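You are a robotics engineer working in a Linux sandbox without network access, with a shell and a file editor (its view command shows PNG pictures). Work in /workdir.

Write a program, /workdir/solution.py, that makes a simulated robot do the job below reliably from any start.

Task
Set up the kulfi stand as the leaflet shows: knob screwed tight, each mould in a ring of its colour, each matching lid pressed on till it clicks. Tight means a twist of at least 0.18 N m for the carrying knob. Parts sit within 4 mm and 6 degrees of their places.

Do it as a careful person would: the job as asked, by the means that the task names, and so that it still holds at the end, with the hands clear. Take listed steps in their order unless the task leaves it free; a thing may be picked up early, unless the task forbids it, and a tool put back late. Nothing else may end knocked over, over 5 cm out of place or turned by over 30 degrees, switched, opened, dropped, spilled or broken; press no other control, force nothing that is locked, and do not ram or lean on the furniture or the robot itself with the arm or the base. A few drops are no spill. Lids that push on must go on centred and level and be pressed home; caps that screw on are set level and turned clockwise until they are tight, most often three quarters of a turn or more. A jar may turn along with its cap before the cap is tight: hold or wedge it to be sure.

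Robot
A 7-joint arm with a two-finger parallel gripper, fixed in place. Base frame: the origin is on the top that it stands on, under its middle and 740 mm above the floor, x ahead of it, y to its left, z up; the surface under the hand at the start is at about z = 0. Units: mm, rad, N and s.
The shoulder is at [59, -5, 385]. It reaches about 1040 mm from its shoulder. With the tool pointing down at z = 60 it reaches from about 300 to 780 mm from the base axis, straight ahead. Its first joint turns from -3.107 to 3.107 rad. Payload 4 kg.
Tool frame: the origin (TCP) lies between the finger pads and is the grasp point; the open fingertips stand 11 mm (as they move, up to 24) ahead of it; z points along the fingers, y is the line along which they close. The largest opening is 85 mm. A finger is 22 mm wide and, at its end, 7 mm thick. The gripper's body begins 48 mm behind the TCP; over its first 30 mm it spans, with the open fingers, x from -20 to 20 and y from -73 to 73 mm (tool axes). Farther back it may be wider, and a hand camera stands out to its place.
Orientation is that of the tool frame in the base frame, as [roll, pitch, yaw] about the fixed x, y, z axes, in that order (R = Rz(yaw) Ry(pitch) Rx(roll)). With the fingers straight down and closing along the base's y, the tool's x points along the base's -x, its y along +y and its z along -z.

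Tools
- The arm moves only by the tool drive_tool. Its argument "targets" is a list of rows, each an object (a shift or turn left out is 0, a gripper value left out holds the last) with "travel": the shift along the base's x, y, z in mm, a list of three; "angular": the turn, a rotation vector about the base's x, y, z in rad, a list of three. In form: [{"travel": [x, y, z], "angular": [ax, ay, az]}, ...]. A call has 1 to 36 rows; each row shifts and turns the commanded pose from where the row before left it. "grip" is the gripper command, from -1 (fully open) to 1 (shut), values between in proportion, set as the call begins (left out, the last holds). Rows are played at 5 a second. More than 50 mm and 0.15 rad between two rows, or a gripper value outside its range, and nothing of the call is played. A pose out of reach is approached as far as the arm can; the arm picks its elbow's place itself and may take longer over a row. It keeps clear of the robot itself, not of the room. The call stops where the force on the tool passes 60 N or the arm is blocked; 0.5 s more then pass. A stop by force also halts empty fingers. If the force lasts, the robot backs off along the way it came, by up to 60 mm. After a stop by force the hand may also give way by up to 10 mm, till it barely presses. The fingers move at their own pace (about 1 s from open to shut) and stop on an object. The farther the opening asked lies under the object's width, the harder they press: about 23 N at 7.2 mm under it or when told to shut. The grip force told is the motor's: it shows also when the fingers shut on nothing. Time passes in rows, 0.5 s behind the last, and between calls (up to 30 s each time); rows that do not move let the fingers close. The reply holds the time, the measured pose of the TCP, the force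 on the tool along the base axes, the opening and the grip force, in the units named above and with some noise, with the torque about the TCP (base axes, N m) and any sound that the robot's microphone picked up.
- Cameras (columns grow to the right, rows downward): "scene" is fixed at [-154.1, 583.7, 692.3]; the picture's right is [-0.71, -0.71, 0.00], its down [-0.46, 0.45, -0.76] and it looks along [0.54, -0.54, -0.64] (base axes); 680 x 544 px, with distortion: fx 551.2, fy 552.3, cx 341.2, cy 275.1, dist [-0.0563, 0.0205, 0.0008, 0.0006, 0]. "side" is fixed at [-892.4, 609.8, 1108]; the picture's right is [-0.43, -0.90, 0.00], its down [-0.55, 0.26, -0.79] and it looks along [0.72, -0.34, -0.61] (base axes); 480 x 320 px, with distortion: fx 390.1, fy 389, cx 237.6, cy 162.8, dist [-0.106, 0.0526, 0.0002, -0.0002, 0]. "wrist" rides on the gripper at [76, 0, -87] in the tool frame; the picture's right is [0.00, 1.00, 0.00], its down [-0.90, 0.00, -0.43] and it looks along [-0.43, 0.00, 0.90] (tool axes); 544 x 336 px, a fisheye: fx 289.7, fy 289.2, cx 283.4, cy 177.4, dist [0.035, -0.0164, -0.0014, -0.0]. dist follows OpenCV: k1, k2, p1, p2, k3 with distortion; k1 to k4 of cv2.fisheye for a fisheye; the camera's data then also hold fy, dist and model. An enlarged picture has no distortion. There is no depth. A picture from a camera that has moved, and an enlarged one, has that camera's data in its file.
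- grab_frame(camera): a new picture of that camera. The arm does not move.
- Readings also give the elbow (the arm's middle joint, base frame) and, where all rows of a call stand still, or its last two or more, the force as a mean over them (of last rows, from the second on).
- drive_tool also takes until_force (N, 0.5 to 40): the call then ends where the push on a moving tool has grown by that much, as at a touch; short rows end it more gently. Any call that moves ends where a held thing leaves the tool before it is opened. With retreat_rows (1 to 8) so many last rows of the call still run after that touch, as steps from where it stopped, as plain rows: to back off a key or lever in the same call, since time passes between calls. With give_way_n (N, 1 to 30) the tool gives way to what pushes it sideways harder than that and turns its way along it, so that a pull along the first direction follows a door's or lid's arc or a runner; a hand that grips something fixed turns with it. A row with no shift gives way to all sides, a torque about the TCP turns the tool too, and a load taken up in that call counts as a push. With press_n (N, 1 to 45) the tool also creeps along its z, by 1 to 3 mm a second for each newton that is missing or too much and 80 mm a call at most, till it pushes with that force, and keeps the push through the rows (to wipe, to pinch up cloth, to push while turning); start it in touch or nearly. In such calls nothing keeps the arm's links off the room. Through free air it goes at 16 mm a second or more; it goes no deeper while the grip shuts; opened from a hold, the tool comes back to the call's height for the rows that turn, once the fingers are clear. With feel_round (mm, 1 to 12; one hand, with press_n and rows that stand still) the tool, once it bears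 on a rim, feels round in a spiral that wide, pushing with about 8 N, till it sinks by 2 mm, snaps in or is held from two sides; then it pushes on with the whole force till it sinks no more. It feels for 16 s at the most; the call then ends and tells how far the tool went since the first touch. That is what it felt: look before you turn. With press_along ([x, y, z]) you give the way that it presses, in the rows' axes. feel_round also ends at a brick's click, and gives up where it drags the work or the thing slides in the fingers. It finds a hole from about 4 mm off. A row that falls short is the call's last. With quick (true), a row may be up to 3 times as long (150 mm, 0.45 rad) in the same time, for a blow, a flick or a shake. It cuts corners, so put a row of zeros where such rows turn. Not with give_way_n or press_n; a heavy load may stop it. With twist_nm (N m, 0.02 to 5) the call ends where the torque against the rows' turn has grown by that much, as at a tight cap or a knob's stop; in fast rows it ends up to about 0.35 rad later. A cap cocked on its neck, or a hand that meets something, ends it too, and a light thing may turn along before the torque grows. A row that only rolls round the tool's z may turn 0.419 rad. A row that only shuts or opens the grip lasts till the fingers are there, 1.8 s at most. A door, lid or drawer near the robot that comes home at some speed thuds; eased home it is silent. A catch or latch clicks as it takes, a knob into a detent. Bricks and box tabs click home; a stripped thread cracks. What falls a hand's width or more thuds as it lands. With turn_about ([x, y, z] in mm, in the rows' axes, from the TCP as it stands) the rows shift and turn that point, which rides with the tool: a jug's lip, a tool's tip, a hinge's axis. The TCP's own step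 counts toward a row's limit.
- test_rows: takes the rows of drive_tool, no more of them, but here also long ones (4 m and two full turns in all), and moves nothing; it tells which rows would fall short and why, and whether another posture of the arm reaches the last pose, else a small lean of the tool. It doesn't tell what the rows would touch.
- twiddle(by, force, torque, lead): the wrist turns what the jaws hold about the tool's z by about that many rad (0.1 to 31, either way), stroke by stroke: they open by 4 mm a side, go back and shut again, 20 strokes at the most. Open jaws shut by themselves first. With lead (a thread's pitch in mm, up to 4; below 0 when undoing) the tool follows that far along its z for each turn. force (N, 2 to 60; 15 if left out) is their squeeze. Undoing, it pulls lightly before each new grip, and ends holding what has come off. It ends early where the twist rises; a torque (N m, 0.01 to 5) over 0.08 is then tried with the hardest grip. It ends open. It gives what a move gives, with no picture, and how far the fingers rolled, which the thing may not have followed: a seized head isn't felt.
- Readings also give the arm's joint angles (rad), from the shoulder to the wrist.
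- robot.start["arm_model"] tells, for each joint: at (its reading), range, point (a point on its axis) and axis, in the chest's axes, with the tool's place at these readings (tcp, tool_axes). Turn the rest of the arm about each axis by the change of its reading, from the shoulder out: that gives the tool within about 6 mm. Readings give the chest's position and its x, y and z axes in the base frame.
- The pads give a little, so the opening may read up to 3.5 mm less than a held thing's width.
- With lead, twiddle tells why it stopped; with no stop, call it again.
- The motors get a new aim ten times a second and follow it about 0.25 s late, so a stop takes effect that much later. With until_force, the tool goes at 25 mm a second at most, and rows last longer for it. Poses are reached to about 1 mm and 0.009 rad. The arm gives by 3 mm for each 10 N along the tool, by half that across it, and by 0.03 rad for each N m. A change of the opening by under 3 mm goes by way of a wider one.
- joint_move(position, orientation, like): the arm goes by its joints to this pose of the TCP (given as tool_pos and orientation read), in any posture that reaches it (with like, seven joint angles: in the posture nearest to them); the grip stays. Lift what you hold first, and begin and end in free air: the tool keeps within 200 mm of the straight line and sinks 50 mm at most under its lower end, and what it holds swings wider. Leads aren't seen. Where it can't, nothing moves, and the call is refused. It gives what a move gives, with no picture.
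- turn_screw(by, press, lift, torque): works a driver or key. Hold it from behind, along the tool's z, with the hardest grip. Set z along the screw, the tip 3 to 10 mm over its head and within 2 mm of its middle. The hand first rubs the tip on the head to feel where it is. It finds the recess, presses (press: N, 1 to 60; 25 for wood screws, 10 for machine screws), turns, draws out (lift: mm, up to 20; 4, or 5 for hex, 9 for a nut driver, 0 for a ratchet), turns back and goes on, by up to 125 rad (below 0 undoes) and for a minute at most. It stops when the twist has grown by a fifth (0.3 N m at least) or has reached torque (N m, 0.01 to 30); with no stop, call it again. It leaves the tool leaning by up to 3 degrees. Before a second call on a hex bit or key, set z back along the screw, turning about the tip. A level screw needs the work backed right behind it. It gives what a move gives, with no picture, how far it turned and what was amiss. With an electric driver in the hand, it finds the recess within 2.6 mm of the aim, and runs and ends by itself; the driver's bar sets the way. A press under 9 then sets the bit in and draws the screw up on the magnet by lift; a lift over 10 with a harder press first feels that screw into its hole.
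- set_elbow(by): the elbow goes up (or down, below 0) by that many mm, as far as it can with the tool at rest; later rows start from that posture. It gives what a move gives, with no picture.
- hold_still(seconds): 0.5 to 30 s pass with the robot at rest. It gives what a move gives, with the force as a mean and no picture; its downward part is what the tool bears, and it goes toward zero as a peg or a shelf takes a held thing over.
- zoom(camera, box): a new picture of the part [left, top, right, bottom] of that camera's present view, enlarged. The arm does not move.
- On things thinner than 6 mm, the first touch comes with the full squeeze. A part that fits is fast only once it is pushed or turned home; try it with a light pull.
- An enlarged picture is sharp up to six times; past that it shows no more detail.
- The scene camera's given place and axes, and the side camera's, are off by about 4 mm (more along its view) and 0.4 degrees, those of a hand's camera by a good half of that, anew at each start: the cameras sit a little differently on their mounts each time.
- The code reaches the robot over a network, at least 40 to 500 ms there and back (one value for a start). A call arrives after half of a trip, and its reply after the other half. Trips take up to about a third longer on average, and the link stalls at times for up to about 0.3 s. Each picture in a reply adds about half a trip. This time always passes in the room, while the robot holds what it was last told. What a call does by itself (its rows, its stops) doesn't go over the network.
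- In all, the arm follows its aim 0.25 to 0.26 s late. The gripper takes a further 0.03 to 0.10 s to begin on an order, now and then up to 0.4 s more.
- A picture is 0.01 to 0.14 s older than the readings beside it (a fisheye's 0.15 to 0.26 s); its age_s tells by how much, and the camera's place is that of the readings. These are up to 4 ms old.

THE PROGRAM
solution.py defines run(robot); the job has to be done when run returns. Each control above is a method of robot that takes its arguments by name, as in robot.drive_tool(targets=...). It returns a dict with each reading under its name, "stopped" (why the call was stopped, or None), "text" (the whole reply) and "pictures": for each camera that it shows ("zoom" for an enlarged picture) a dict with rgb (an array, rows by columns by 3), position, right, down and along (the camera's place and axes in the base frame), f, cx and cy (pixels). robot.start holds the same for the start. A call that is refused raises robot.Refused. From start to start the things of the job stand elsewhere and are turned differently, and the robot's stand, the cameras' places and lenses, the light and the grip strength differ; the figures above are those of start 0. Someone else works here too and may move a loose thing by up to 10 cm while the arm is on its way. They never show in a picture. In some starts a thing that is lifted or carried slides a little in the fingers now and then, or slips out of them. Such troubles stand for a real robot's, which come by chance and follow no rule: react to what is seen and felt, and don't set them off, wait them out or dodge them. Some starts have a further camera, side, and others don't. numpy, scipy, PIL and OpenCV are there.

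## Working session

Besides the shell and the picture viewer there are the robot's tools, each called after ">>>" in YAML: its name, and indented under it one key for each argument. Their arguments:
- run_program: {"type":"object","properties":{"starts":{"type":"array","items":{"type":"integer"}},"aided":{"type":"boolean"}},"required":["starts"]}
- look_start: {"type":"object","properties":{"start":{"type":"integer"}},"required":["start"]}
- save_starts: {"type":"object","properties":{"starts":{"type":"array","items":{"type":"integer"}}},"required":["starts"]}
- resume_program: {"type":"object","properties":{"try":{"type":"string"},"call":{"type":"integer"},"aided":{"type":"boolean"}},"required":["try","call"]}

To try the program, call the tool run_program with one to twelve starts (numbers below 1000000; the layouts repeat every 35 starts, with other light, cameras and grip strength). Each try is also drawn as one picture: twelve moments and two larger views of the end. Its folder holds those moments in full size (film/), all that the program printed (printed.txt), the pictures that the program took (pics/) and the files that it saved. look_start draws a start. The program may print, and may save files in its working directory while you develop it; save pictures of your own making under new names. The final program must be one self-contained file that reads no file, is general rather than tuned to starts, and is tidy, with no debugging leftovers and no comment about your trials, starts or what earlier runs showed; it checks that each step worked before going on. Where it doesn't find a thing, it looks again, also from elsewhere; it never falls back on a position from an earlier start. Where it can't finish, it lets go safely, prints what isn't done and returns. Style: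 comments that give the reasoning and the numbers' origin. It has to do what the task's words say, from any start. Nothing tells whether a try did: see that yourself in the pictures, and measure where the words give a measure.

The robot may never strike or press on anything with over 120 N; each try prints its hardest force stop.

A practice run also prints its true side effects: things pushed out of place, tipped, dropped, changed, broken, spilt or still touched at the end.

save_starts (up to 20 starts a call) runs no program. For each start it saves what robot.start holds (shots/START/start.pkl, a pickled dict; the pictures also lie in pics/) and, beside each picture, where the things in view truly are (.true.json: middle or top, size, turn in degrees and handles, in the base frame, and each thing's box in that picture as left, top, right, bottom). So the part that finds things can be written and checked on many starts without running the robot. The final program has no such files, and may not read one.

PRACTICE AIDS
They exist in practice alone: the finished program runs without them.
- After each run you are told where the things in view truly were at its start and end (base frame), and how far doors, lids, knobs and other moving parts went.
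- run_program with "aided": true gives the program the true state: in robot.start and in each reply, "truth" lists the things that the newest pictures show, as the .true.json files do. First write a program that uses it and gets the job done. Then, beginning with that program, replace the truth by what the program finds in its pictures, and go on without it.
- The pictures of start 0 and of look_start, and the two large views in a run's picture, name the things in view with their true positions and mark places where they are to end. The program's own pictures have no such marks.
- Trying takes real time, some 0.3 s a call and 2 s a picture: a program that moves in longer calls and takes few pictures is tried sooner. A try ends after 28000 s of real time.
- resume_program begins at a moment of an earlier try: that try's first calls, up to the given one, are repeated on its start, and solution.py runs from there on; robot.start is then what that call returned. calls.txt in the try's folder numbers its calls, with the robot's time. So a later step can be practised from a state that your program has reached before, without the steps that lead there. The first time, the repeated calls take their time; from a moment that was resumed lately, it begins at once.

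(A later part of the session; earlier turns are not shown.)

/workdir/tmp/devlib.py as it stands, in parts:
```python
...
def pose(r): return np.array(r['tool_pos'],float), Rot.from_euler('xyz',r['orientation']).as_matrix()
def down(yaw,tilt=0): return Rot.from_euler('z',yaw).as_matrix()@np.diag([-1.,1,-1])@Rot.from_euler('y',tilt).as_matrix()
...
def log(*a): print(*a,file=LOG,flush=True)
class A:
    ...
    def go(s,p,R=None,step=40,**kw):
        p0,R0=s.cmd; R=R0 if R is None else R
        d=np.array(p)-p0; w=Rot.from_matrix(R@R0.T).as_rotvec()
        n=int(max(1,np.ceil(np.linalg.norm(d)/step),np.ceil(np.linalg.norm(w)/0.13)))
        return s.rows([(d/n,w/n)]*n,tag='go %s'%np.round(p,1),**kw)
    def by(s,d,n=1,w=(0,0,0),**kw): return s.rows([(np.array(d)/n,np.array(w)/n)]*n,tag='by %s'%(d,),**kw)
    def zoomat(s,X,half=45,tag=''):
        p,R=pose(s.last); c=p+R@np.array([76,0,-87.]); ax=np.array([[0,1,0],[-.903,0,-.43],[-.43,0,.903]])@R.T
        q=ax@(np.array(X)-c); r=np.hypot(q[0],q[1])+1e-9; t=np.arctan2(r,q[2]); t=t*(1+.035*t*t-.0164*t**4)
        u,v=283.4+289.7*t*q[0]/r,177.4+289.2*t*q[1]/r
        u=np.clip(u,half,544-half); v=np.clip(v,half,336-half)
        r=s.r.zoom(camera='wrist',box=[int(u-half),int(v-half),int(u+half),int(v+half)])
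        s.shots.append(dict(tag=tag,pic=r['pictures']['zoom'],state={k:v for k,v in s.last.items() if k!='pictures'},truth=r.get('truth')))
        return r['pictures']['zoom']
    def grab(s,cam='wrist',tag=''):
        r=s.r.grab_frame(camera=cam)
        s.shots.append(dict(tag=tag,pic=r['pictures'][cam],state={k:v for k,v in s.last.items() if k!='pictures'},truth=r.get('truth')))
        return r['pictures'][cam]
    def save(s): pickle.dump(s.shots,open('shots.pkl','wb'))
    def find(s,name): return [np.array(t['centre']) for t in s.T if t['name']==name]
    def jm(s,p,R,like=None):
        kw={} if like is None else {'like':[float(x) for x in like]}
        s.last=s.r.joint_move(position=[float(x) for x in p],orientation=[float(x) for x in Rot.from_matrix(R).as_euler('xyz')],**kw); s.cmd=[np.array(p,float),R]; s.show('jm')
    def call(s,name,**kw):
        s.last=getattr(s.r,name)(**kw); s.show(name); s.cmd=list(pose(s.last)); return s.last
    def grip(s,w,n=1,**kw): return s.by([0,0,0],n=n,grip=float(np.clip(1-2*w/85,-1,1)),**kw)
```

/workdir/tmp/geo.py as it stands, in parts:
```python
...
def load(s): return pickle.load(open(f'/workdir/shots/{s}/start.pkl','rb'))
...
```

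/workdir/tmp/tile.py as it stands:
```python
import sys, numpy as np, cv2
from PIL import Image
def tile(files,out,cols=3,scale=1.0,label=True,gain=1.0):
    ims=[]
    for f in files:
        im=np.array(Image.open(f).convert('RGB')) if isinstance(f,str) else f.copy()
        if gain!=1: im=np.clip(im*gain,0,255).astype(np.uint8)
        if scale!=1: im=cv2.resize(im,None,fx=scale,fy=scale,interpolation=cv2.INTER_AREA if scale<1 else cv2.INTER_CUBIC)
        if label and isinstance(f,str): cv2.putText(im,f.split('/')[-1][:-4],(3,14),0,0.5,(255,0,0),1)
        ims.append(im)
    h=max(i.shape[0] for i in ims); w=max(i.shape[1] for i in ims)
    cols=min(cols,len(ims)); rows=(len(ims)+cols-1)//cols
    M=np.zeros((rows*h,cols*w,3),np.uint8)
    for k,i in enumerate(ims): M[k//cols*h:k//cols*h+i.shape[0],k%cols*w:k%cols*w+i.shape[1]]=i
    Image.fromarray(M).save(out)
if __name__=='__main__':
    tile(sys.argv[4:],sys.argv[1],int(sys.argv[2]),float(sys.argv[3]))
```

```bash
cd /workdir; cat $(ls -d runs/* | tail -1)/log.txt | sed -E 's/ F \[.*\] w [0-9.]+ [0-9.]+//; s/\{.mean force.*//; s/ p \[[^]]*\]//' | cut -c1-200
```

```text
set_elbow t 1.1 e [ 0.  -0.3  0.1] [0. 0. 0.] q [-0.169, 0.705, 0.476, 1.349, -0.33, 1.166, -2.463]   {'out of reach, approached as far as the arm can': 'row 1'}
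[332.8, -49.7, 703.3]
set_elbow t 2.3 e [0.  0.1 0. ] [0. 0. 0.] q [-0.269, 0.686, 0.29, 1.344, -0.201, 1.141, -2.56]   {'out of reach, approached as far as the arm can': 'row 1'}
[315.9, -75.9, 710.0]
set_elbow t 3.1 e [ 0.   0.1 -0.2] [0. 0. 0.] q [-0.269, 0.686, 0.291, 1.344, -0.201, 1.141, -2.559]   {'out of reach, approached as far as the arm can': 'row 1'}
[315.9, -75.9, 710.0]
jm t 11.7 e [ 0.4 -0.3 -0.1] [ 1.  1. -3.] q [-0.124, 0.321, 0.01, 1.84, -0.005, 0.983, 0.136]   
go [458.3 -60.6 230. ] t 14.4 e [ 0.42 -0.05 -2.2 ] [5. 0. 2.] q [0.077, 0.463, 0.323, 1.925, -0.206, 0.787, -1.014]   
go [458.3 -60.6 170. ] t 15.6 e [ 0.82 -0.75 -0.5 ] [4. 0. 5.] q [0.038, 0.578, 0.276, 1.981, -0.267, 0.62, -0.958]   
by [0, 0, 0] t 16.3 e [ 0.62 -0.65 -0.4 ] [4. 0. 5.] q [0.038, 0.578, 0.276, 1.981, -0.267, 0.62, -0.956]   
by [0, 0, -2] t 17.3 e [ 0.92 -0.95 -0.9 ] [4. 0. 5.] q [0.035, 0.583, 0.274, 1.983, -0.269, 0.614, -0.955]   
by [0, 0, -2] t 18.2 e [-0.18 -0.85  0.1 ] [4. 0. 5.] q [0.035, 0.583, 0.272, 1.986, -0.271, 0.607, -0.953]   
by [0, 0, -2] t 19.2 e [-0.08 -0.95 -0.2 ] [4. 0. 5.] q [0.033, 0.588, 0.271, 1.988, -0.272, 0.602, -0.951]   
by [0, 0, -2] t 20.1 e [-0.58 -0.15 -0.7 ] [4. 0. 5.] q [0.033, 0.593, 0.269, 1.991, -0.276, 0.593, -0.951]   
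by [0, 0, -2] t 21.1 e [ 0.22 -1.15  1.4 ] [4. 0. 5.] q [0.031, 0.593, 0.269, 1.988, -0.276, 0.595, -0.949]   
by [0, 0, -10] t 23.7 e [ 0.72 -0.65 -0.5 ] [4. 0. 5.] q [0.023, 0.62, 0.257, 1.995, -0.288, 0.564, -0.939]   
by [0, 0, -10] t 24.8 e [ 0.32 -0.95 -0.4 ] [4. 0. 5.] q [0.014, 0.642, 0.246, 2.002, -0.298, 0.534, -0.93]   
go [352.8  58.9 230. ] t 29.6 e [ 0.39 -0.62  0.4 ] [ 2. -2.  6.] q [-0.225, 0.309, -0.506, 2.22, 0.237, 0.661, 0.794]   
go [352.8  58.9 170. ] t 30.7 e [ 0.59  0.18 -0.2 ] [2. 0. 2.] q [-0.098, 0.463, -0.375, 2.295, 0.389, 0.442, 0.644]   
by [0, 0, 0] t 31.5 e [ 0.39 -0.12 -0.2 ] [0. 0. 2.] q [-0.094, 0.461, -0.374, 2.297, 0.391, 0.44, 0.641]   
by [0, 0, -2] t 32.4 e [ 0.39 -0.42  0.5 ] [0. 0. 2.] q [-0.093, 0.464, -0.37, 2.297, 0.394, 0.436, 0.639]   
by [0, 0, -2] t 33.4 e [ 0.49 -0.32 -0.  ] [0. 0. 2.] q [-0.086, 0.471, -0.361, 2.3, 0.401, 0.426, 0.634]   
by [0, 0, -2] t 34.4 e [ 0.09 -0.42  0.7 ] [0. 0. 2.] q [-0.082, 0.475, -0.358, 2.302, 0.403, 0.421, 0.63]   
by [0, 0, -2] t 35.3 e [0.99 0.28 0.7 ] [0. 0. 2.] q [-0.075, 0.482, -0.353, 2.3, 0.408, 0.415, 0.625]   
by [0, 0, -2] t 36.3 e [ 0.49 -0.32 -0.5 ] [0. 0. 2.] q [-0.07, 0.489, -0.342, 2.307, 0.417, 0.401, 0.618]   
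by [0, 0, -10] t 38.8 e [ 0.59 -0.52 -0.2 ] [0. 0. 2.] q [-0.045, 0.515, -0.312, 2.314, 0.438, 0.365, 0.599]   
by [0, 0, -10] t 40.0 e [ 0.69 -0.22  0.9 ] [0. 0. 2.] q [-0.021, 0.539, -0.284, 2.321, 0.459, 0.332, 0.581]   
go [453.1  40.5 230. ] t 42.4 e [ 1.97 -0.89 -0.2 ] [ 0.  2. -4.] q [0.017, 0.445, -0.106, 1.932, 0.066, 0.771, -0.035]   
go [453.1  40.5 170. ] t 43.5 e [ 0.47 -0.09  0.9 ] [-1.  2.  0.] q [0.035, 0.56, -0.089, 1.995, 0.087, 0.593, -0.052]   
by [0, 0, 0] t 44.3 e [0.77 0.21 1.  ] [-1.  1.  0.] q [0.037, 0.56, -0.089, 1.995, 0.087, 0.592, -0.052]   
by [0, 0, -2] t 45.2 e [1.17 0.41 0.4 ] [-1.  1.  0.] q [0.037, 0.567, -0.089, 1.995, 0.087, 0.585, -0.054]   
by [0, 0, -2] t 46.2 e [0.47 1.21 0.9 ] [-1.  1.  0.] q [0.04, 0.569, -0.087, 1.998, 0.087, 0.579, -0.056]   
by [0, 0, -2] t 47.1 e [0.97 1.31 0.6 ] [-1.  1.  0.] q [0.04, 0.574, -0.087, 2.0, 0.089, 0.572, -0.058]   
by [0, 0, -2] t 48.1 e [0.37 0.41 1.2 ] [-1.  1.  0.] q [0.038, 0.578, -0.086, 2.002, 0.089, 0.567, -0.056]   
by [0, 0, -2] t 49.0 e [1.37 1.81 0.2 ] [-1.  1.  0.] q [0.044, 0.585, -0.086, 2.0, 0.089, 0.56, -0.059]   
by [0, 0, -10] t 51.6 e [ 0.77  1.01 -0.8 ] [-1.  1.  0.] q [0.044, 0.609, -0.08, 2.011, 0.093, 0.527, -0.061]   
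by [0, 0, -10] t 52.8 e [ 0.57  0.11 -0.6 ] [-1.  1.  0.] q [0.045, 0.632, -0.077, 2.018, 0.096, 0.499, -0.061]   
go [509.   59.5 230. ] t 55.9 e [0.84 0.61 0.3 ] [ 2. -2. -3.] q [0.403, 0.557, 0.405, 1.758, -0.274, 0.881, -1.372]   
go [509.   59.5 170. ] t 57.3 e [ 0.64 -0.19  0.4 ] [1. 1. 1.] q [0.367, 0.66, 0.358, 1.812, -0.332, 0.731, -1.318]   
by [0, 0, 0] t 58.0 e [0.94 0.01 0.7 ] [3. 0. 1.] q [0.367, 0.658, 0.358, 1.813, -0.332, 0.73, -1.318]   
by [-0.75 -0.01 -0.56] t 58.8 e [0.99 0.92 0.66] [3. 0. 1.] q [0.368, 0.66, 0.358, 1.817, -0.333, 0.726, -1.318]   
   ERR [0.24 0.91 0.1 ]
by [-0.19 -0.73 -0.08] t 59.5 e [ 1.68  0.65 -0.66] [3. 0. 1.] q [0.365, 0.661, 0.356, 1.815, -0.333, 0.724, -1.316]   
   ERR [ 0.74 -0.09 -1.3 ]
by [-0.59  0.07  1.04] t 60.3 e [1.27 0.18 0.1 ] [3. 0. 1.] q [0.367, 0.658, 0.358, 1.817, -0.332, 0.726, -1.316]   
   ERR [-0.26 -0.49  0.5 ]
by [ 0.21  0.39 -0.4 ] t 61.1 e [ 1.26  0.09 -0.6 ] [3. 0. 1.] q [0.365, 0.66, 0.358, 1.817, -0.333, 0.724, -1.316]   
   ERR [-0.06 -0.19 -0.6 ]
by [0.05 0.15 0.48] t 61.8 e [ 0.91 -0.36 -0.18] [3. 0. 1.] q [0.367, 0.658, 0.358, 1.817, -0.333, 0.726, -1.316]   
   ERR [-0.36 -0.49  0.3 ]
by [ 0.29  0.39 -0.24] t 62.6 e [0.62 1.15 0.16] [1. 0. 1.] q [0.37, 0.658, 0.358, 1.817, -0.333, 0.726, -1.319]   
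   ERR [-0.36  1.41  0.4 ]
by [ 0.29 -1.13 -0.32] t 63.4 e [ 0.73  0.28 -0.72] [3. 0. 1.] q [0.365, 0.66, 0.356, 1.817, -0.333, 0.724, -1.314]   
   ERR [ 0.04 -0.59 -0.8 ]
go [ 495.8 -112.6  230. ] t 67.4 e [ 0.24  0.51 -0.5 ] [ 0. -3.  7.] q [-0.415, 0.55, -0.236, 1.754, 0.162, 0.853, 0.803]   
go [ 495.8 -112.6  170. ] t 68.7 e [1.04 0.71 0.7 ] [-2. -2.  4.] q [-0.391, 0.653, -0.204, 1.808, 0.194, 0.7, 0.771]   
by [0, 0, 0] t 69.5 e [1.24 0.61 1.1 ] [-2. -2.  4.] q [-0.391, 0.653, -0.204, 1.808, 0.194, 0.7, 0.771]   
by [-0.99 -0.49 -0.88] t 70.3 e [ 1.63  0.2  -0.02] [-2. -2.  4.] q [-0.393, 0.656, -0.204, 1.812, 0.195, 0.693, 0.773]   
   ERR [ 0.64 -0.29 -0.9 ]
by [-0.51  0.23  0.72] t 71.2 e [ 1.34 -0.63 -0.94] [-2. -2.  4.] q [-0.394, 0.654, -0.204, 1.813, 0.195, 0.693, 0.775]   
   ERR [-0.16 -0.89 -1.1 ]
by [0.13 0.71 0.88] t 71.9 e [ 2.11 -0.54 -0.32] [-2. -2.  4.] q [-0.393, 0.653, -0.204, 1.81, 0.194, 0.696, 0.773]   
   ERR [ 0.74 -0.09  0.4 ]
by [-0.59  0.07 -0.32] t 72.7 e [ 2.6  -0.71 -0.3 ] [-2. -2.  4.] q [-0.393, 0.653, -0.204, 1.81, 0.194, 0.696, 0.773]   
   ERR [ 0.64 -0.19  0.1 ]
by [-0.51  0.15 -0.08] t 73.5 e [ 1.41  0.14 -0.62] [ 0. -3.  4.] q [-0.393, 0.651, -0.204, 1.817, 0.195, 0.691, 0.771]   
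   ERR [-1.06  0.81 -0.3 ]
by [ 0.85 -0.65  0.24] t 74.2 e [ 1.36 -0.21 -0.56] [-2. -2.  4.] q [-0.394, 0.653, -0.204, 1.813, 0.194, 0.695, 0.773]   
   ERR [-0.26 -0.19  0.  ]
by [ 0.21  0.15 -0.  ] t 75.0 e [ 1.25 -0.36 -0.66] [-2. -2.  4.] q [-0.393, 0.653, -0.204, 1.813, 0.195, 0.693, 0.773]   
   ERR [-0.16 -0.19 -0.1 ]
go [379.9  69.9 230. ] t 76.9 e [ 1.04 -1.4  -1.  ] [-2. -3.  2.] q [0.138, 0.323, -0.087, 2.147, 0.047, 0.672, -0.131]   
go [379.9  69.9 170. ] t 78.1 e [ 0.44  0.8  -1.4 ] [-2.  0.  4.] q [0.164, 0.471, -0.066, 2.215, 0.072, 0.457, -0.159]   
by [0, 0, 0] t 78.8 e [ 0.74  0.8  -0.9 ] [-2. -3.  4.] q [0.164, 0.469, -0.066, 2.217, 0.072, 0.457, -0.159]   
by [-0.59 -0.64  0.72] t 79.6 e [ 1.23  0.04 -1.72] [-2. -1.  4.] q [0.159, 0.469, -0.066, 2.217, 0.072, 0.457, -0.154]   
   ERR [ 0.64 -0.6  -1.  ]
by [-0.51  0.48  0.8 ] t 80.3 e [ 1.04  0.46 -1.52] [-2. -3.  4.] q [0.162, 0.466, -0.066, 2.218, 0.072, 0.459, -0.157]   
   ERR [-0.06  0.3   0.  ]
by [ 0.05 -0.24 -0.  ] t 81.2 e [ 0.99  0.6  -1.72] [-2. -1.  4.] q [0.162, 0.466, -0.066, 2.218, 0.072, 0.459, -0.157]   
   ERR [-0.06  0.2  -0.2 ]
by [ 0.05 -0.16  0.16] t 82.0 e [ 1.34  0.56 -0.58] [-2. -3.  4.] q [0.162, 0.463, -0.066, 2.217, 0.07, 0.463, -0.157]   
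   ERR [0.34 0.   1.1 ]
by [-0.27 -0.   -0.88] t 82.7 e [ 0.51 -0.24 -1.1 ] [-2. -1.  4.] q [0.161, 0.466, -0.066, 2.22, 0.072, 0.459, -0.155]   
   ERR [-0.76 -0.8  -0.3 ]
by [0.61 0.64 0.24] t 83.5 e [ 0.8  -0.08 -0.94] [-2. -3.  4.] q [0.162, 0.466, -0.066, 2.217, 0.072, 0.459, -0.157]   
   ERR [0.14 0.   0.1 ]
by [-0.11 -0.   -0.08] t 84.2 e [1.31 0.42 0.24] [-2. -3.  2.] q [0.164, 0.463, -0.066, 2.215, 0.07, 0.464, -0.157]   
   ERR [0.54 0.5  1.2 ]
go [ 700 -100  200] t 86.8 e [-0.6 -2.7  2.4] [3. 7. 1.] q [-0.185, 0.997, -0.059, 0.908, 0.049, 1.246, 0.14]   
[403.7, -70.1, 615.3]
go [ 330 -200  200] t 89.5 e [ 1.3 -0.3 -0.9] [1. 0. 1.] q [-0.709, 0.408, -0.086, 2.155, 0.059, 0.583, 0.581]   
[184.6, -112.2, 771.3]
go [250 150 200] t 92.0 e [-0.3  0.5 -1.4] [0. 2. 2.] q [0.517, 0.265, -0.175, 2.433, 0.101, 0.45, -0.775]   
[158.8, 49.1, 791.2]
go [330 250 200] t 93.4 e [-0.8 -2.3 -2.2] [-2.  4.  3.] q [0.621, 0.463, -0.155, 2.061, 0.112, 0.63, -0.848]   
[214.5, 103.3, 764.0]
go [450   0 200] t 95.5 e [ 1.   1.4 -1.5] [3. 3. 3.] q [-0.129, 0.503, -0.173, 1.981, 0.127, 0.672, -0.12]   
[265.2, -34.7, 752.9]
```

```bash
cd /workdir; cat >> tmp/devlib.py <<'EOF'
    def fine(s,p,R=None,tol=0.45,n=5):
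        s.go(p,R,step=20)
        for k in range(n):
            e=pose(s.last)[0]-p
            if np.hypot(e[0],e[1])<tol and abs(e[2])<1.2: break
            s.by(np.round(-e*0.7,2))
    def tr(s,name,r=None):
        T=(r or s.last).get('truth') or []
        log('   TRUTH',[(t['centre'],t['yaw'],t['tilt'],t['foot_top_z'],{k:v for k,v in t.items() if k not in('name','centre','size','yaw','tilt','foot_top_z')}) for t in T if name in t['name']])
EOF
cat > tmp/exp.py <<'EOF'
def run(robot):
    a=A(robot)
    a.jm([450,-50,300],down(-np.pi),like=[0,0.3,0,1.7,0,1.1,0])
    st=a.find('kulfi stand')[0]; Z=np.array([0,0,1.]); S=st*[1,1,0]
    def pick(c,R,z,w):
        c=c*[1,1,0]
        a.go(c+Z*180,R,grip=1-2*(w+20)/85); a.fine(c+Z*(z+40),R); a.fine(c+Z*z,R); a.grip(0); a.by([0,0,0],n=2)
        a.go(c+Z*180,R,step=25); a.grab('wrist','held'); a.zoomat(pose(a.last)[0]-Z*15,70,'held')
    R=down(-np.pi)
    pick(a.find('spacer')[0] if 0 else a.find('spacer tube')[0],R,46,24)
    a.go(S+Z*180,R); a.fine(S+Z*(46+92),R); a.zoomat(S+Z*100,70,'pre'); a.tr('spacer')
    for k in range(10):
        a.by([0,0,-10],n=5,until_force=6)
        if a.last['stopped']: break
    a.grip(44); a.by([0,0,120],n=4); a.zoomat(S+Z*40,50,'spacer on'); a.tr('spacer')
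    T={t['name']:t for t in a.T}
    dy=np.radians((T['kulfi stand']['yaw']-T['ring rack']['yaw']+30)%60-30); log('dy',dy)
    pick(a.find('ring rack')[0],R,35,26)
    R2=down(-np.pi+dy)
    a.go(S+Z*180,R2); a.fine(S+Z*(35+92),R2); a.grab('wrist','pre'); a.tr('rack')
    for k in range(12):
        a.by([0,0,-6],n=3,until_force=6)
        if a.last['stopped']: break
    a.grab('wrist','rack in');a.tr('rack')
    a.grip(46); a.by([0,0,110],n=4); a.zoomat(S+Z*40,110,'rack on'); a.tr('rack')
    pick(a.find('carrying knob')[0],R,63,30)
    a.go(S+Z*180,R); a.fine(S+Z*(63+92),R); a.zoomat(S+Z*110,70,'pre'); a.tr('knob')
    for k in range(12):
        a.by([0,0,-4],n=4,until_force=5)
        if a.last['stopped']: break
    a.zoomat(S+Z*110,70,'knob in'); a.tr('knob')
    a.save()
EOF
cat tmp/devlib.py tmp/exp.py > solution.py; cat > tmp/lg.sh <<'EOF'
#!/bin/bash
cat $(ls -d /workdir/runs/* | tail -1)/log.txt | sed -E 's/ q \[[^]]*\]//; s/ e \[[^]]*\] \[[^]]*\]//; s/ t [0-9.]+ / /' | cut -c1-${1:-330}
EOF
chmod +x tmp/lg.sh
```

```text
(no output)
```

>>> run_program:
  starts: [14]
  aided: true

```text
start 14: the program ran to its end; ended at 97 s after 88 calls; force stops 0; side effects: kf handle is still touched; picture: runs/006_start14/film.png
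truly, at the start (base frame, mm): kulfi stand middle [465.0, -23.0, 44.0], turned -39.0 degrees; spacer tube middle [356.0, -197.0, 18.0], turned 68.0 degrees; ring rack middle [335.0, 177.0, 15.0], turned 75.0 degrees; kulfi mould middle [733.0, -112.0, 40.0], turned 50.0 degrees; kulfi mould middle [813.0, -137.0, 40.0], turned -178.0 degrees; kulfi mould middle [796.0, -34.0, 40.0], turned 173.0 degrees; kulfi mould middle [407.0, -330.0, 40.0], turned 79.0 degrees; kulfi mould middle [554.0, 91.0, 40.0], turned 47.0 degrees; kulfi mould middle [645.0, 31.0, 40.0], turned -32.0 degrees; carrying knob middle [378.0, -127.0, 29.0], turned 62.0 degrees; mould lid middle [646.0, -304.0, 7.0], turned -42.0 degrees; mould lid middle [692.0, -53.0, 7.0], turned 147.0 degrees; mould lid middle [585.0, -140.0, 7.0], turned 0.0 degrees; mould lid middle [556.0, -404.0, 7.0], turned -119.0 degrees; mould lid middle [453.0, -211.0, 7.0], turned -7.0 degrees; mould lid middle [672.0, -207.0, 7.0], turned -70.0 degrees
truly, at the end (base frame, mm): kulfi stand middle [465.0, -22.0, 44.0], turned -39.0 degrees; spacer tube middle [465.0, -23.0, 25.0], turned 77.0 degrees; ring rack middle [464.0, -23.0, 58.0], turned 80.0 degrees; kulfi mould middle [733.0, -112.0, 40.0], turned 50.0 degrees; kulfi mould middle [813.0, -137.0, 40.0], turned -178.0 degrees; kulfi mould middle [796.0, -34.0, 40.0], turned 173.0 degrees; kulfi mould middle [407.0, -330.0, 40.0], turned 79.0 degrees; kulfi mould middle [554.0, 91.0, 40.0], turned 47.0 degrees; kulfi mould middle [645.0, 31.0, 40.0], turned -32.0 degrees; carrying knob middle [464.0, -22.0, 109.0], turned 62.0 degrees; mould lid middle [646.0, -304.0, 7.0], turned -42.0 degrees; mould lid middle [692.0, -53.0, 7.0], turned 147.0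 degrees; mould lid middle [585.0, -140.0, 7.0], turned 0.0 degrees; mould lid middle [556.0, -404.0, 7.0], turned -119.0 degrees; mould lid middle [453.0, -211.0, 7.0], turned -7.0 degrees; mould lid middle [672.0, -207.0, 7.0], turned -70.0 degrees
```

```bash
cd /workdir; tmp/lg.sh | grep -v '^by \[ *-\?[0-9]*\.[0-9]'; cat > tmp/sh.py <<'EOF'
import sys,glob,pickle; sys.path.insert(0,'/workdir/tmp')
from tile import tile
d=sorted(glob.glob('/workdir/runs/*'))[-1]
S=pickle.load(open(d+'/shots.pkl','rb'))
print([(i,s['tag']) for i,s in enumerate(S)])
idx=[int(x) for x in sys.argv[3:]] or range(len(S))
tile([S[i]['pic']['rgb'] for i in idx],'/workdir/tmp/a.png',int(sys.argv[1]),float(sys.argv[2]))
EOF
python3 tmp/sh.py 4 0.7
```

```text
jm p [449.8, -49.5, 300.4] F [-0.8, 1.0, 0.8] M [-0.01, 0.0, 0.02] w 85.0 0.1   
go [ 356. -197.  180.] p [356.4, -199.3, 178.0] F [0.3, 0.2, 0.5] M [0.02, 0.01, -0.01] w 44.4 0.0   
go [ 356. -197.   86.] p [356.6, -197.8, 87.0] F [0.1, -0.5, 0.8] M [0.0, 0.0, 0.05] w 44.4 0.0   
go [ 356. -197.   46.] p [356.6, -196.2, 46.1] F [0.0, 0.4, -0.2] M [-0.01, 0.0, -0.02] w 44.4 0.1   
by [0, 0, 0] p [355.9, -197.4, 45.5] F [-0.4, -0.1, -0.1] M [0.0, -0.02, -0.01] w 23.5 28.6   {'mean force': [0.0, 0.16, 0.32]}
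by [0, 0, 0] p [355.9, -197.4, 45.5] F [-0.1, 0.4, 0.9] M [0.01, 0.03, 0.04] w 23.5 29.3   {'mean force': [-0.01, -0.24, 0.49]}
go [ 356. -197.  180.] p [354.0, -197.2, 180.8] F [-1.0, 0.4, 0.2] M [0.01, 0.0, 0.0] w 23.5 28.6   
go [465. -23. 180.] p [464.9, -21.4, 179.6] F [0.0, 0.2, -0.1] M [-0.01, 0.0, 0.02] w 23.5 28.8   
go [465. -23. 138.] p [465.8, -22.8, 137.9] F [-0.8, 0.0, 0.0] M [0.03, -0.01, -0.02] w 23.2 28.2   
by [-0.    0.49 -0.7 ] p [464.3, -22.8, 137.3] F [0.2, -0.1, 0.3] M [-0.01, 0.02, 0.01] w 23.2 29.0   
   TRUTH [([465.0, -23.0, 110.0], 77.0, 0, [92.0, 128.0], {})]
by [0, 0, -10] p [464.1, -23.3, 127.2] F [-0.1, 0.8, -0.1] M [-0.01, 0.02, -0.01] w 23.2 28.7   
by [0, 0, -10] p [464.9, -22.3, 116.7] F [0.5, 0.7, 0.3] M [-0.02, -0.01, 0.0] w 23.2 28.8   
by [0, 0, -10] p [463.7, -23.0, 106.6] F [0.6, 1.5, 0.1] M [0.02, -0.01, -0.02] w 23.2 29.3   
by [0, 0, -10] p [463.8, -23.0, 98.1] F [0.3, 0.6, 0.4] M [0.01, 0.01, 0.01] w 23.2 29.0   
by [0, 0, -10] p [464.1, -23.0, 88.3] F [-0.7, 1.8, -0.3] M [0.06, 0.01, 0.02] w 23.2 28.9   
by [0, 0, -10] p [464.4, -22.6, 77.4] F [-0.3, 0.6, -0.5] M [0.03, 0.02, 0.03] w 23.2 28.8   
by [0, 0, -10] p [464.3, -22.6, 66.8] F [-0.7, -0.7, -0.2] M [0.0, -0.03, -0.02] w 23.2 29.2   
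by [0, 0, -10] p [464.4, -22.6, 58.5] F [-0.7, 0.8, 1.1] M [0.06, 0.05, -0.01] w 23.2 28.9   
by [0, 0, -10] p [464.3, -22.7, 52.5] F [-0.9, 0.9, 0.9] M [0.0, 0.01, 0.03] w 23.2 28.6 STOP stopped in row 5: the force on the tool changed by as much as was asked; the commanded pose now lies on the row's line, as far along as the tool got {'stopped in row 5': "the force on the tool changed by as much as was asked; the comman
by [0, 0, 0] p [464.3, -22.6, 52.4] F [0.3, -0.7, 0.2] M [0.02, 0.01, 0.03] w 44.4 0.0   {'mean force': [-0.17, -0.1, 0.25]}
by [0, 0, 120] p [463.7, -22.4, 173.2] F [0.4, 0.0, 0.4] M [0.02, 0.01, -0.01] w 44.4 0.1   
   TRUTH [([465.0, -23.0, 25.0], 77.0, 0, [7.0, 43.0], {})]
dy 0.10471975511965978
go [335. 177. 180.] p [332.6, 177.1, 176.2] F [-0.9, -0.1, 0.1] M [-0.01, 0.02, 0.0] w 46.4 0.1   
go [335. 177.  75.] p [334.6, 177.0, 73.0] F [-0.1, 0.4, -0.8] M [0.01, 0.01, -0.02] w 46.4 0.1   
go [335. 177.  35.] p [334.0, 177.8, 33.4] F [-0.1, -0.2, 0.8] M [0.02, -0.01, -0.02] w 46.4 0.0   
by [0, 0, 0] p [335.0, 176.9, 35.0] F [0.6, 0.6, 0.3] M [0.01, -0.02, -0.05] w 25.9 29.3   {'mean force': [-0.04, 0.0, 0.42]}
by [0, 0, 0] p [334.8, 177.5, 35.1] F [-1.9, 3.7, 1.4] M [-0.48, -0.29, 0.01] w 25.9 28.7   {'mean force': [0.11, -0.17, 0.69]}
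go [335. 177. 180.] p [333.6, 176.5, 180.4] F [0.1, -0.6, -0.8] M [-0.02, 0.01, -0.01] w 25.5 28.8   
go [465. -23. 180.] p [462.8, -23.0, 178.5] F [-0.8, -0.2, -1.1] M [0.04, -0.02, 0.02] w 25.5 28.7   
go [465. -23. 127.] p [466.2, -22.1, 125.9] F [0.1, 1.5, -0.8] M [0.02, -0.01, -0.01] w 25.5 28.1   
   TRUTH [([465.0, -23.0, 107.0], 80.0, 0, [92.0, 122.0], {})]
by [0, 0, -6] p [466.1, -23.1, 120.2] F [0.5, 0.2, -1.2] M [-0.03, 0.04, 0.02] w 25.5 28.5   
by [0, 0, -6] p [465.0, -22.7, 115.5] F [0.2, 0.0, -0.7] M [0.02, 0.02, 0.0] w 25.5 28.6   
by [0, 0, -6] p [464.5, -24.2, 107.6] F [0.4, -0.4, 0.2] M [0.02, -0.02, 0.05] w 25.5 29.1   
by [0, 0, -6] p [464.3, -23.2, 103.6] F [-1.9, 2.8, 1.9] M [0.14, 0.05, -0.03] w 25.5 28.8   
by [0, 0, -6] p [464.6, -23.0, 96.2] F [-1.9, 2.3, 0.0] M [0.09, 0.06, 0.01] w 25.5 29.1   
by [0, 0, -6] p [464.3, -22.6, 90.6] F [-1.0, 0.4, -0.7] M [0.02, -0.02, -0.02] w 25.5 28.7   
by [0, 0, -6] p [464.1, -22.8, 85.5] F [-1.3, 2.5, 0.5] M [0.02, 0.0, 0.05] w 25.5 28.3   
by [0, 0, -6] p [464.3, -22.9, 79.5] F [-1.1, 3.6, 0.6] M [0.03, 0.0, 0.0] w 25.5 29.1   
by [0, 0, -6] p [464.3, -22.9, 77.6] F [-0.6, 0.5, 0.6] M [0.02, 0.01, 0.02] w 25.5 28.7 STOP stopped in row 3: the force on the tool changed by as much as was asked; the commanded pose now lies on the row's line, as far along as the tool got {'stopped in row 3': "the force on the tool changed by as much as was asked; the comman
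   TRUTH [([464.0, -23.0, 58.0], 80.0, 0, [43.0, 73.0], {})]
by [0, 0, 0] p [464.3, -22.9, 77.5] F [0.8, -1.1, 0.3] M [0.0, -0.04, 0.04] w 45.5 0.1   {'mean force': [-0.02, 0.28, 0.25]}
by [0, 0, 110] p [463.2, -23.3, 188.9] F [0.3, -0.2, -0.1] M [-0.02, -0.01, 0.01] w 45.5 0.1   
   TRUTH [([464.0, -23.0, 58.0], 80.0, 0, [43.0, 73.0], {})]
go [ 378. -127.  180.] p [377.7, -129.1, 178.7] F [-0.4, 1.3, -0.5] M [0.02, -0.07, -0.02] w 49.5 0.1   
go [ 378. -127.  103.] p [377.6, -128.2, 101.8] F [-0.4, 0.4, -0.5] M [0.0, -0.04, -0.02] w 49.5 0.1   
go [ 378. -127.   63.] p [377.8, -127.4, 63.1] F [0.4, -0.1, 0.2] M [0.01, 0.0, 0.03] w 49.5 0.1   
by [0, 0, 0] p [377.8, -127.5, 63.1] F [0.8, 0.4, 1.0] M [-0.02, -0.05, -0.01] w 29.9 29.1   {'mean force': [0.01, 0.08, 0.41]}
by [0, 0, 0] p [377.8, -127.5, 63.1] F [0.4, -0.2, 0.6] M [-0.01, -0.01, 0.0] w 29.9 28.9   {'mean force': [0.01, -0.46, 0.36]}
go [ 378. -127.  180.] p [376.1, -129.4, 181.0] F [-0.1, -0.4, -0.9] M [0.01, -0.01, -0.01] w 29.9 28.8   
go [465. -23. 180.] p [464.4, -21.8, 180.1] F [0.4, -0.2, -0.9] M [-0.01, -0.01, 0.03] w 29.9 30.0   
go [465. -23. 155.] p [465.7, -22.9, 156.0] F [0.0, 0.0, -0.8] M [0.0, 0.0, 0.01] w 29.9 28.4   
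   TRUTH [([464.0, -23.0, 121.0], 62.0, 0, [92.0, 149.0], {})]
by [0, 0, -4] p [464.1, -22.6, 150.5] F [-1.0, -1.2, -0.1] M [0.0, -0.02, 0.0] w 29.9 28.7   
by [0, 0, -4] p [464.9, -23.0, 146.7] F [0.9, -0.3, -0.2] M [-0.02, -0.02, -0.01] w 29.9 29.1   
by [0, 0, -4] p [464.3, -22.3, 143.4] F [-0.6, 0.1, 0.2] M [-0.05, 0.03, -0.01] w 29.6 29.0 STOP stopped in row 4: the force on the tool changed by as much as was asked; the commanded pose now lies on the row's line, as far along as the tool got {'stopped in row 4': "the force on the tool changed by as much as was asked; the com
   TRUTH [([464.0, -22.0, 109.0], 62.0, 0, [80.0, 137.0], {})]
[(0, 'held'), (1, 'held'), (2, 'pre'), (3, 'spacer on'), (4, 'held'), (5, 'held'), (6, 'pre'), (7, 'rack in'), (8, 'rack on'), (9, 'held'), (10, 'held'), (11, 'pre'), (12, 'knob in')]
```

View /workdir/tmp/a.png

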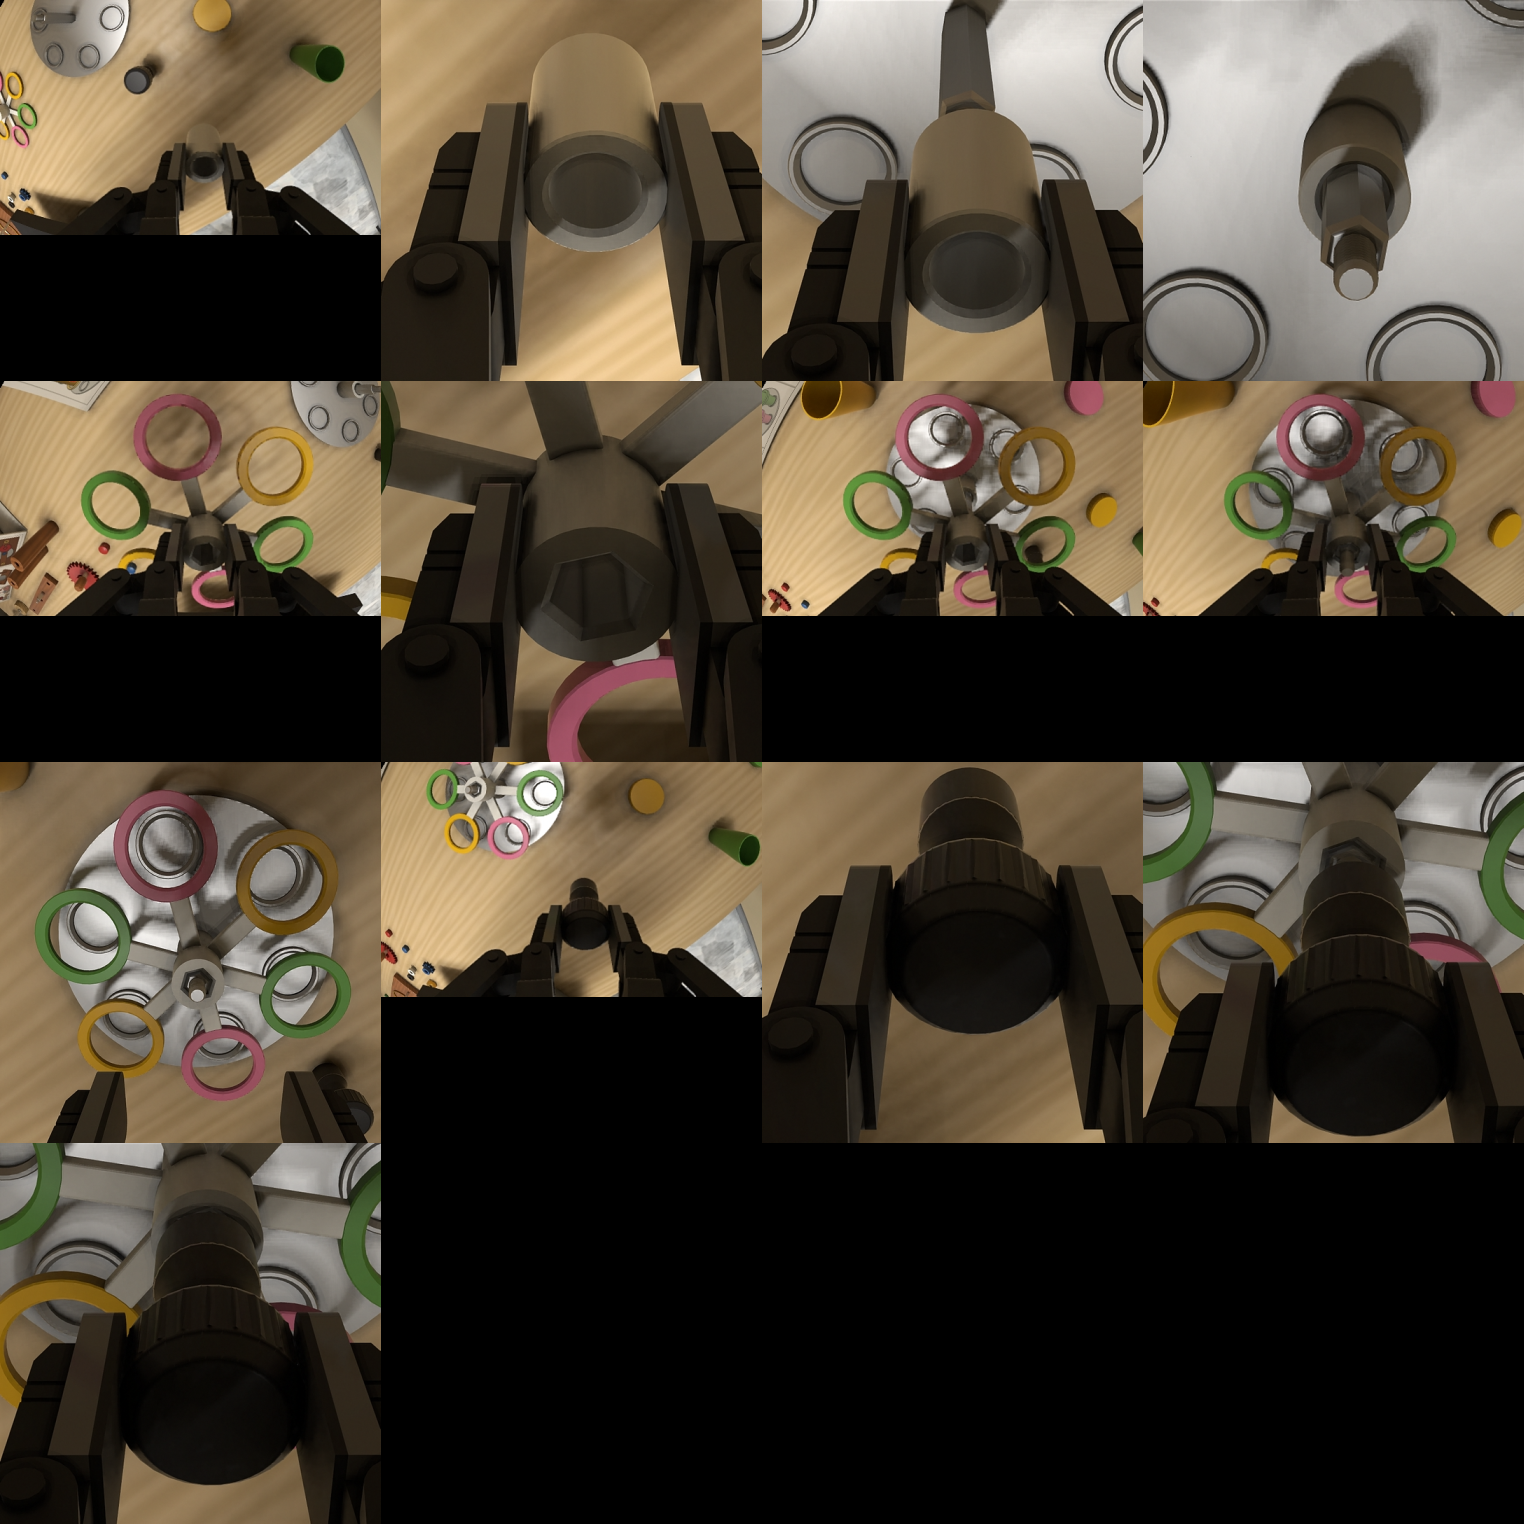

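```bash
cd /workdir; cat > tmp/exp.py <<'EOF'
def run(robot):
    a=A(robot); Z=np.array([0,0,1.])
    a.last=robot.hold_still(seconds=0.5); a.cmd=list(pose(a.last))
    def T(): 
        r=robot.grab_frame(camera='wrist'); log('  ',[(t['name'][-5:],t['centre'],t['yaw'],t['tilt'],t['foot_top_z']) for t in r['truth'] if t['name'] in('kulfi stand','carrying knob','ring rack')])
    for k in range(2):
        a.by([0,0,0],n=4,w=(0,0,-1.2),press_n=5,twist_nm=0.1); a.cmd=list(pose(a.last))
    T()
    for k in range(4):
        a.call('twiddle',by=6.28,force=15,torque=0.25,lead=1.5); log(a.last['text'].replace('\n',' | ')[-500:]); T()
        if a.last['stopped']: break
    a.save()
EOF
cat tmp/devlib.py tmp/exp.py > solution.py
```

```text
(no output)
```

>>> resume_program:
  try: "runs/006_start14"
  call: 88
  aided: true

```text
start 14: the program ran to its end; ended at 230 s after 12 calls; force stops 0; side effects: none; picture: runs/007_start14/film.png
truly, at the start (base frame, mm): kulfi stand middle [465.0, -23.0, 44.0], turned -39.0 degrees; spacer tube middle [356.0, -197.0, 18.0], turned 68.0 degrees; ring rack middle [335.0, 177.0, 15.0], turned 75.0 degrees; kulfi mould middle [733.0, -112.0, 40.0], turned 50.0 degrees; kulfi mould middle [813.0, -137.0, 40.0], turned -178.0 degrees; kulfi mould middle [796.0, -34.0, 40.0], turned 173.0 degrees; kulfi mould middle [407.0, -330.0, 40.0], turned 79.0 degrees; kulfi mould middle [554.0, 91.0, 40.0], turned 47.0 degrees; kulfi mould middle [645.0, 31.0, 40.0], turned -32.0 degrees; carrying knob middle [378.0, -127.0, 29.0], turned 62.0 degrees; mould lid middle [646.0, -304.0, 7.0], turned -42.0 degrees; mould lid middle [692.0, -53.0, 7.0], turned 147.0 degrees; mould lid middle [585.0, -140.0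, 7.0], turned 0.0 degrees; mould lid middle [556.0, -404.0, 7.0], turned -119.0 degrees; mould lid middle [453.0, -211.0, 7.0], turned -7.0 degrees; mould lid middle [672.0, -207.0, 7.0], turned -70.0 degrees
truly, at the end (base frame, mm): kulfi stand middle [465.0, -22.0, 44.0], turned -39.0 degrees; spacer tube middle [465.0, -23.0, 25.0], turned 77.0 degrees; ring rack middle [464.0, -23.0, 58.0], turned 80.0 degrees; kulfi mould middle [733.0, -112.0, 40.0], turned 50.0 degrees; kulfi mould middle [813.0, -137.0, 40.0], turned -178.0 degrees; kulfi mould middle [796.0, -34.0, 40.0], turned 173.0 degrees; kulfi mould middle [407.0, -330.0, 40.0], turned 79.0 degrees; kulfi mould middle [554.0, 91.0, 40.0], turned 47.0 degrees; kulfi mould middle [645.0, 31.0, 40.0], turned -32.0 degrees; carrying knob middle [464.0, -22.0, 103.0], turned -77.0 degrees; mould lid middle [646.0, -304.0, 7.0], turned -42.0 degrees; mould lid middle [692.0, -53.0, 7.0], turned 147.0 degrees; mould lid middle [585.0, -140.0, 7.0], turned 0.0 degrees; mould lid middle [556.0, -404.0, 7.0], turned -119.0 degrees; mould lid middle [453.0, -211.0, 7.0], turned -7.0 degrees; mould lid middle [672.0, -207.0, 7.0], turned -70.0 degrees
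```

```bash
cd /workdir; tmp/lg.sh 600
```

```text
by [0, 0, 0] p [464.2, -22.2, 143.4] F [-0.7, 0.4, 5.5] M [0.0, 0.04, 0.05] w 29.7 29.0   
by [0, 0, 0] p [464.0, -22.2, 143.2] F [-3.0, 1.4, 3.9] M [-0.03, -0.03, 0.04] w 29.7 28.6   
   [('stand', [465.0, -22.0, 44.0], -39.0, 0, [0.0, 87.0]), (' rack', [464.0, -23.0, 58.0], 80.0, 0, [43.0, 73.0]), (' knob', [464.0, -22.0, 108.0], -75.0, 0, [80.0, 137.0])]
twiddle p [464.1, -22.2, 141.8] F [-0.5, 0.5, 0.1] M [-0.01, 0.01, -0.01] w 44.5 0.1   {'mean force': [0.13, -0.11, 0.08], 'fingers rolled': 6.283, 'strokes': 3}
time: 134.6 | tool_pos: [464.1, -22.2, 141.8] | orientation: [3.135, 0.005, -2.398] | force: [-0.5, 0.5, 0.1] | mean force: [0.13, -0.11, 0.08] | wrist_torque: [-0.01, 0.01, -0.01] | opening: 44.5 | finger_force: 0.1 | joint angles: [0.394, 0.714, 0.67, 2.007, -0.724, 0.675, -1.648] | elbow: [317.7, 100.9, 698.3] | chest position: [-0.1, -0.2, 384.8] | chest axes: [[1.0, 0.0, 0.0], [0.0, 1.0, 0.0], [0.0, 0.0, 1.0]] | fingers rolled: 6.283 | strokes: 3
   [('stand', [465.0, -22.0, 44.0], -39.0, 0, [0.0, 87.0]), (' rack', [464.0, -23.0, 58.0], 80.0, 0, [43.0, 73.0]), (' knob', [464.0, -22.0, 107.0], -75.0, 0, [79.0, 136.0])]
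twiddle p [464.4, -22.3, 140.6] F [0.5, 0.5, -0.1] M [0.03, 0.04, 0.03] w 44.5 0.0   {'mean force': [-0.25, 0.07, 0.06], 'fingers rolled': 6.283, 'strokes': 3}
time: 166.3 | tool_pos: [464.4, -22.3, 140.6] | orientation: [3.133, 0.01, -2.395] | force: [0.5, 0.5, -0.1] | mean force: [-0.25, 0.07, 0.06] | wrist_torque: [0.03, 0.04, 0.03] | opening: 44.5 | finger_force: 0.0 | joint angles: [0.38, 0.712, 0.653, 2.007, -0.721, 0.668, -1.644] | elbow: [320.4, 97.5, 697.9] | chest position: [-0.1, -0.2, 384.8] | chest axes: [[1.0, 0.0, 0.0], [0.0, 1.0, 0.0], [0.0, 0.0, 1.0]] | fingers rolled: 6.283 | strokes: 3
   [('stand', [465.0, -22.0, 44.0], -39.0, 0, [0.0, 87.0]), (' rack', [464.0, -23.0, 58.0], 80.0, 0, [43.0, 73.0]), (' knob', [464.0, -22.0, 106.0], -75.0, 0, [77.0, 134.0])]
twiddle p [463.8, -22.0, 139.1] F [0.4, -0.7, 0.8] M [0.0, 0.01, 0.0] w 44.5 0.1   {'mean force': [0.06, 0.04, -0.14], 'fingers rolled': 6.283, 'strokes': 3}
time: 198.1 | tool_pos: [463.8, -22.0, 139.1] | orientation: [3.14, 0.016, -2.393] | force: [0.4, -0.7, 0.8] | mean force: [0.06, 0.04, -0.14] | wrist_torque: [0.0, 0.01, 0.0] | opening: 44.5 | finger_force: 0.1 | joint angles: [0.374, 0.707, 0.639, 2.019, -0.728, 0.646, -1.635] | elbow: [318.8, 95.7, 701.9] | chest position: [-0.1, -0.2, 384.8] | chest axes: [[1.0, 0.0, 0.0], [0.0, 1.0, 0.0], [0.0, 0.0, 1.0]] | fingers rolled: 6.283 | strokes: 3
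   [('stand', [465.0, -22.0, 44.0], -39.0, 0, [0.0, 87.0]), (' rack', [464.0, -23.0, 58.0], 80.0, 0, [43.0, 73.0]), (' knob', [464.0, -22.0, 105.0], -76.0, 0, [76.0, 133.0])]
twiddle p [463.9, -22.0, 138.2] F [0.0, -1.0, -0.9] M [0.0, 0.01, 0.0] w 44.5 0.0   {'mean force': [-0.12, 0.17, -0.03], 'fingers rolled': 6.283, 'strokes': 3}
time: 230.1 | tool_pos: [463.9, -22.0, 138.2] | orientation: [-3.135, 0.014, -2.384] | force: [0.0, -1.0, -0.9] | mean force: [-0.12, 0.17, -0.03] | wrist_torque: [0.0, 0.01, 0.0] | opening: 44.5 | finger_force: 0.0 | joint angles: [0.379, 0.707, 0.637, 2.025, -0.728, 0.632, -1.632] | elbow: [318.7, 95.7, 702.9] | chest position: [-0.1, -0.2, 384.8] | chest axes: [[1.0, 0.0, 0.0], [0.0, 1.0, 0.0], [0.0, 0.0, 1.0]] | fingers rolled: 6.283 | strokes: 3
   [('stand', [465.0, -22.0, 44.0], -39.0, 0, [0.0, 87.0]), (' rack', [464.0, -23.0, 58.0], 80.0, 0, [43.0, 73.0]), (' knob', [464.0, -22.0, 103.0], -77.0, 0, [75.0, 132.0])]
```

```bash
cd /workdir; tail -3 runs/007_start14/calls.txt; cat > tmp/exp.py <<'EOF'
def run(robot):
    a=A(robot); Z=np.array([0,0,1.])
    def T(names=('kulfi stand','carrying knob','ring rack'),near=None): 
        r=robot.grab_frame(camera='wrist'); log('  ',[(t['name'][-5:],t['centre'],t['yaw'],t['tilt'],t['foot_top_z']) for t in r['truth'] if t['name'] in names and (near is None or np.hypot(*(np.array(t['centre'])-near)[:2])<30)])
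    a.last=robot.hold_still(seconds=0.5); a.cmd=list(pose(a.last))
    P=np.array([464.3,-22.3,142.0])
    for k in range(7):
        a.by([0,0,-1.1],n=14,w=(0,0,-5.4) if k else (0,0,-2.2),twist_nm=0.1) 
        if a.last['stopped']: break
        a.grip(40)
        a.by([0,0,0],n=14,w=(0,0,5.4))
        a.grip(0)
        if k in(0,3): T()
    T()
    for k in range(8):
        a.by([0,0,0],n=2,w=(0,0,-0.03)); a.by([0,0,0],n=3)
        if abs(a.last['wrist_torque'][2])>0.3: break
    T()
    a.grip(44); a.by([0,0,70],n=3); a.zoomat(P-Z*70,110,'done'); T()
    a.save()
EOF
cat tmp/devlib.py tmp/exp.py > solution.py
```

```text
98 198.1 s grab_frame
99 230.1 s twiddle
100 230.2 s grab_frame
```

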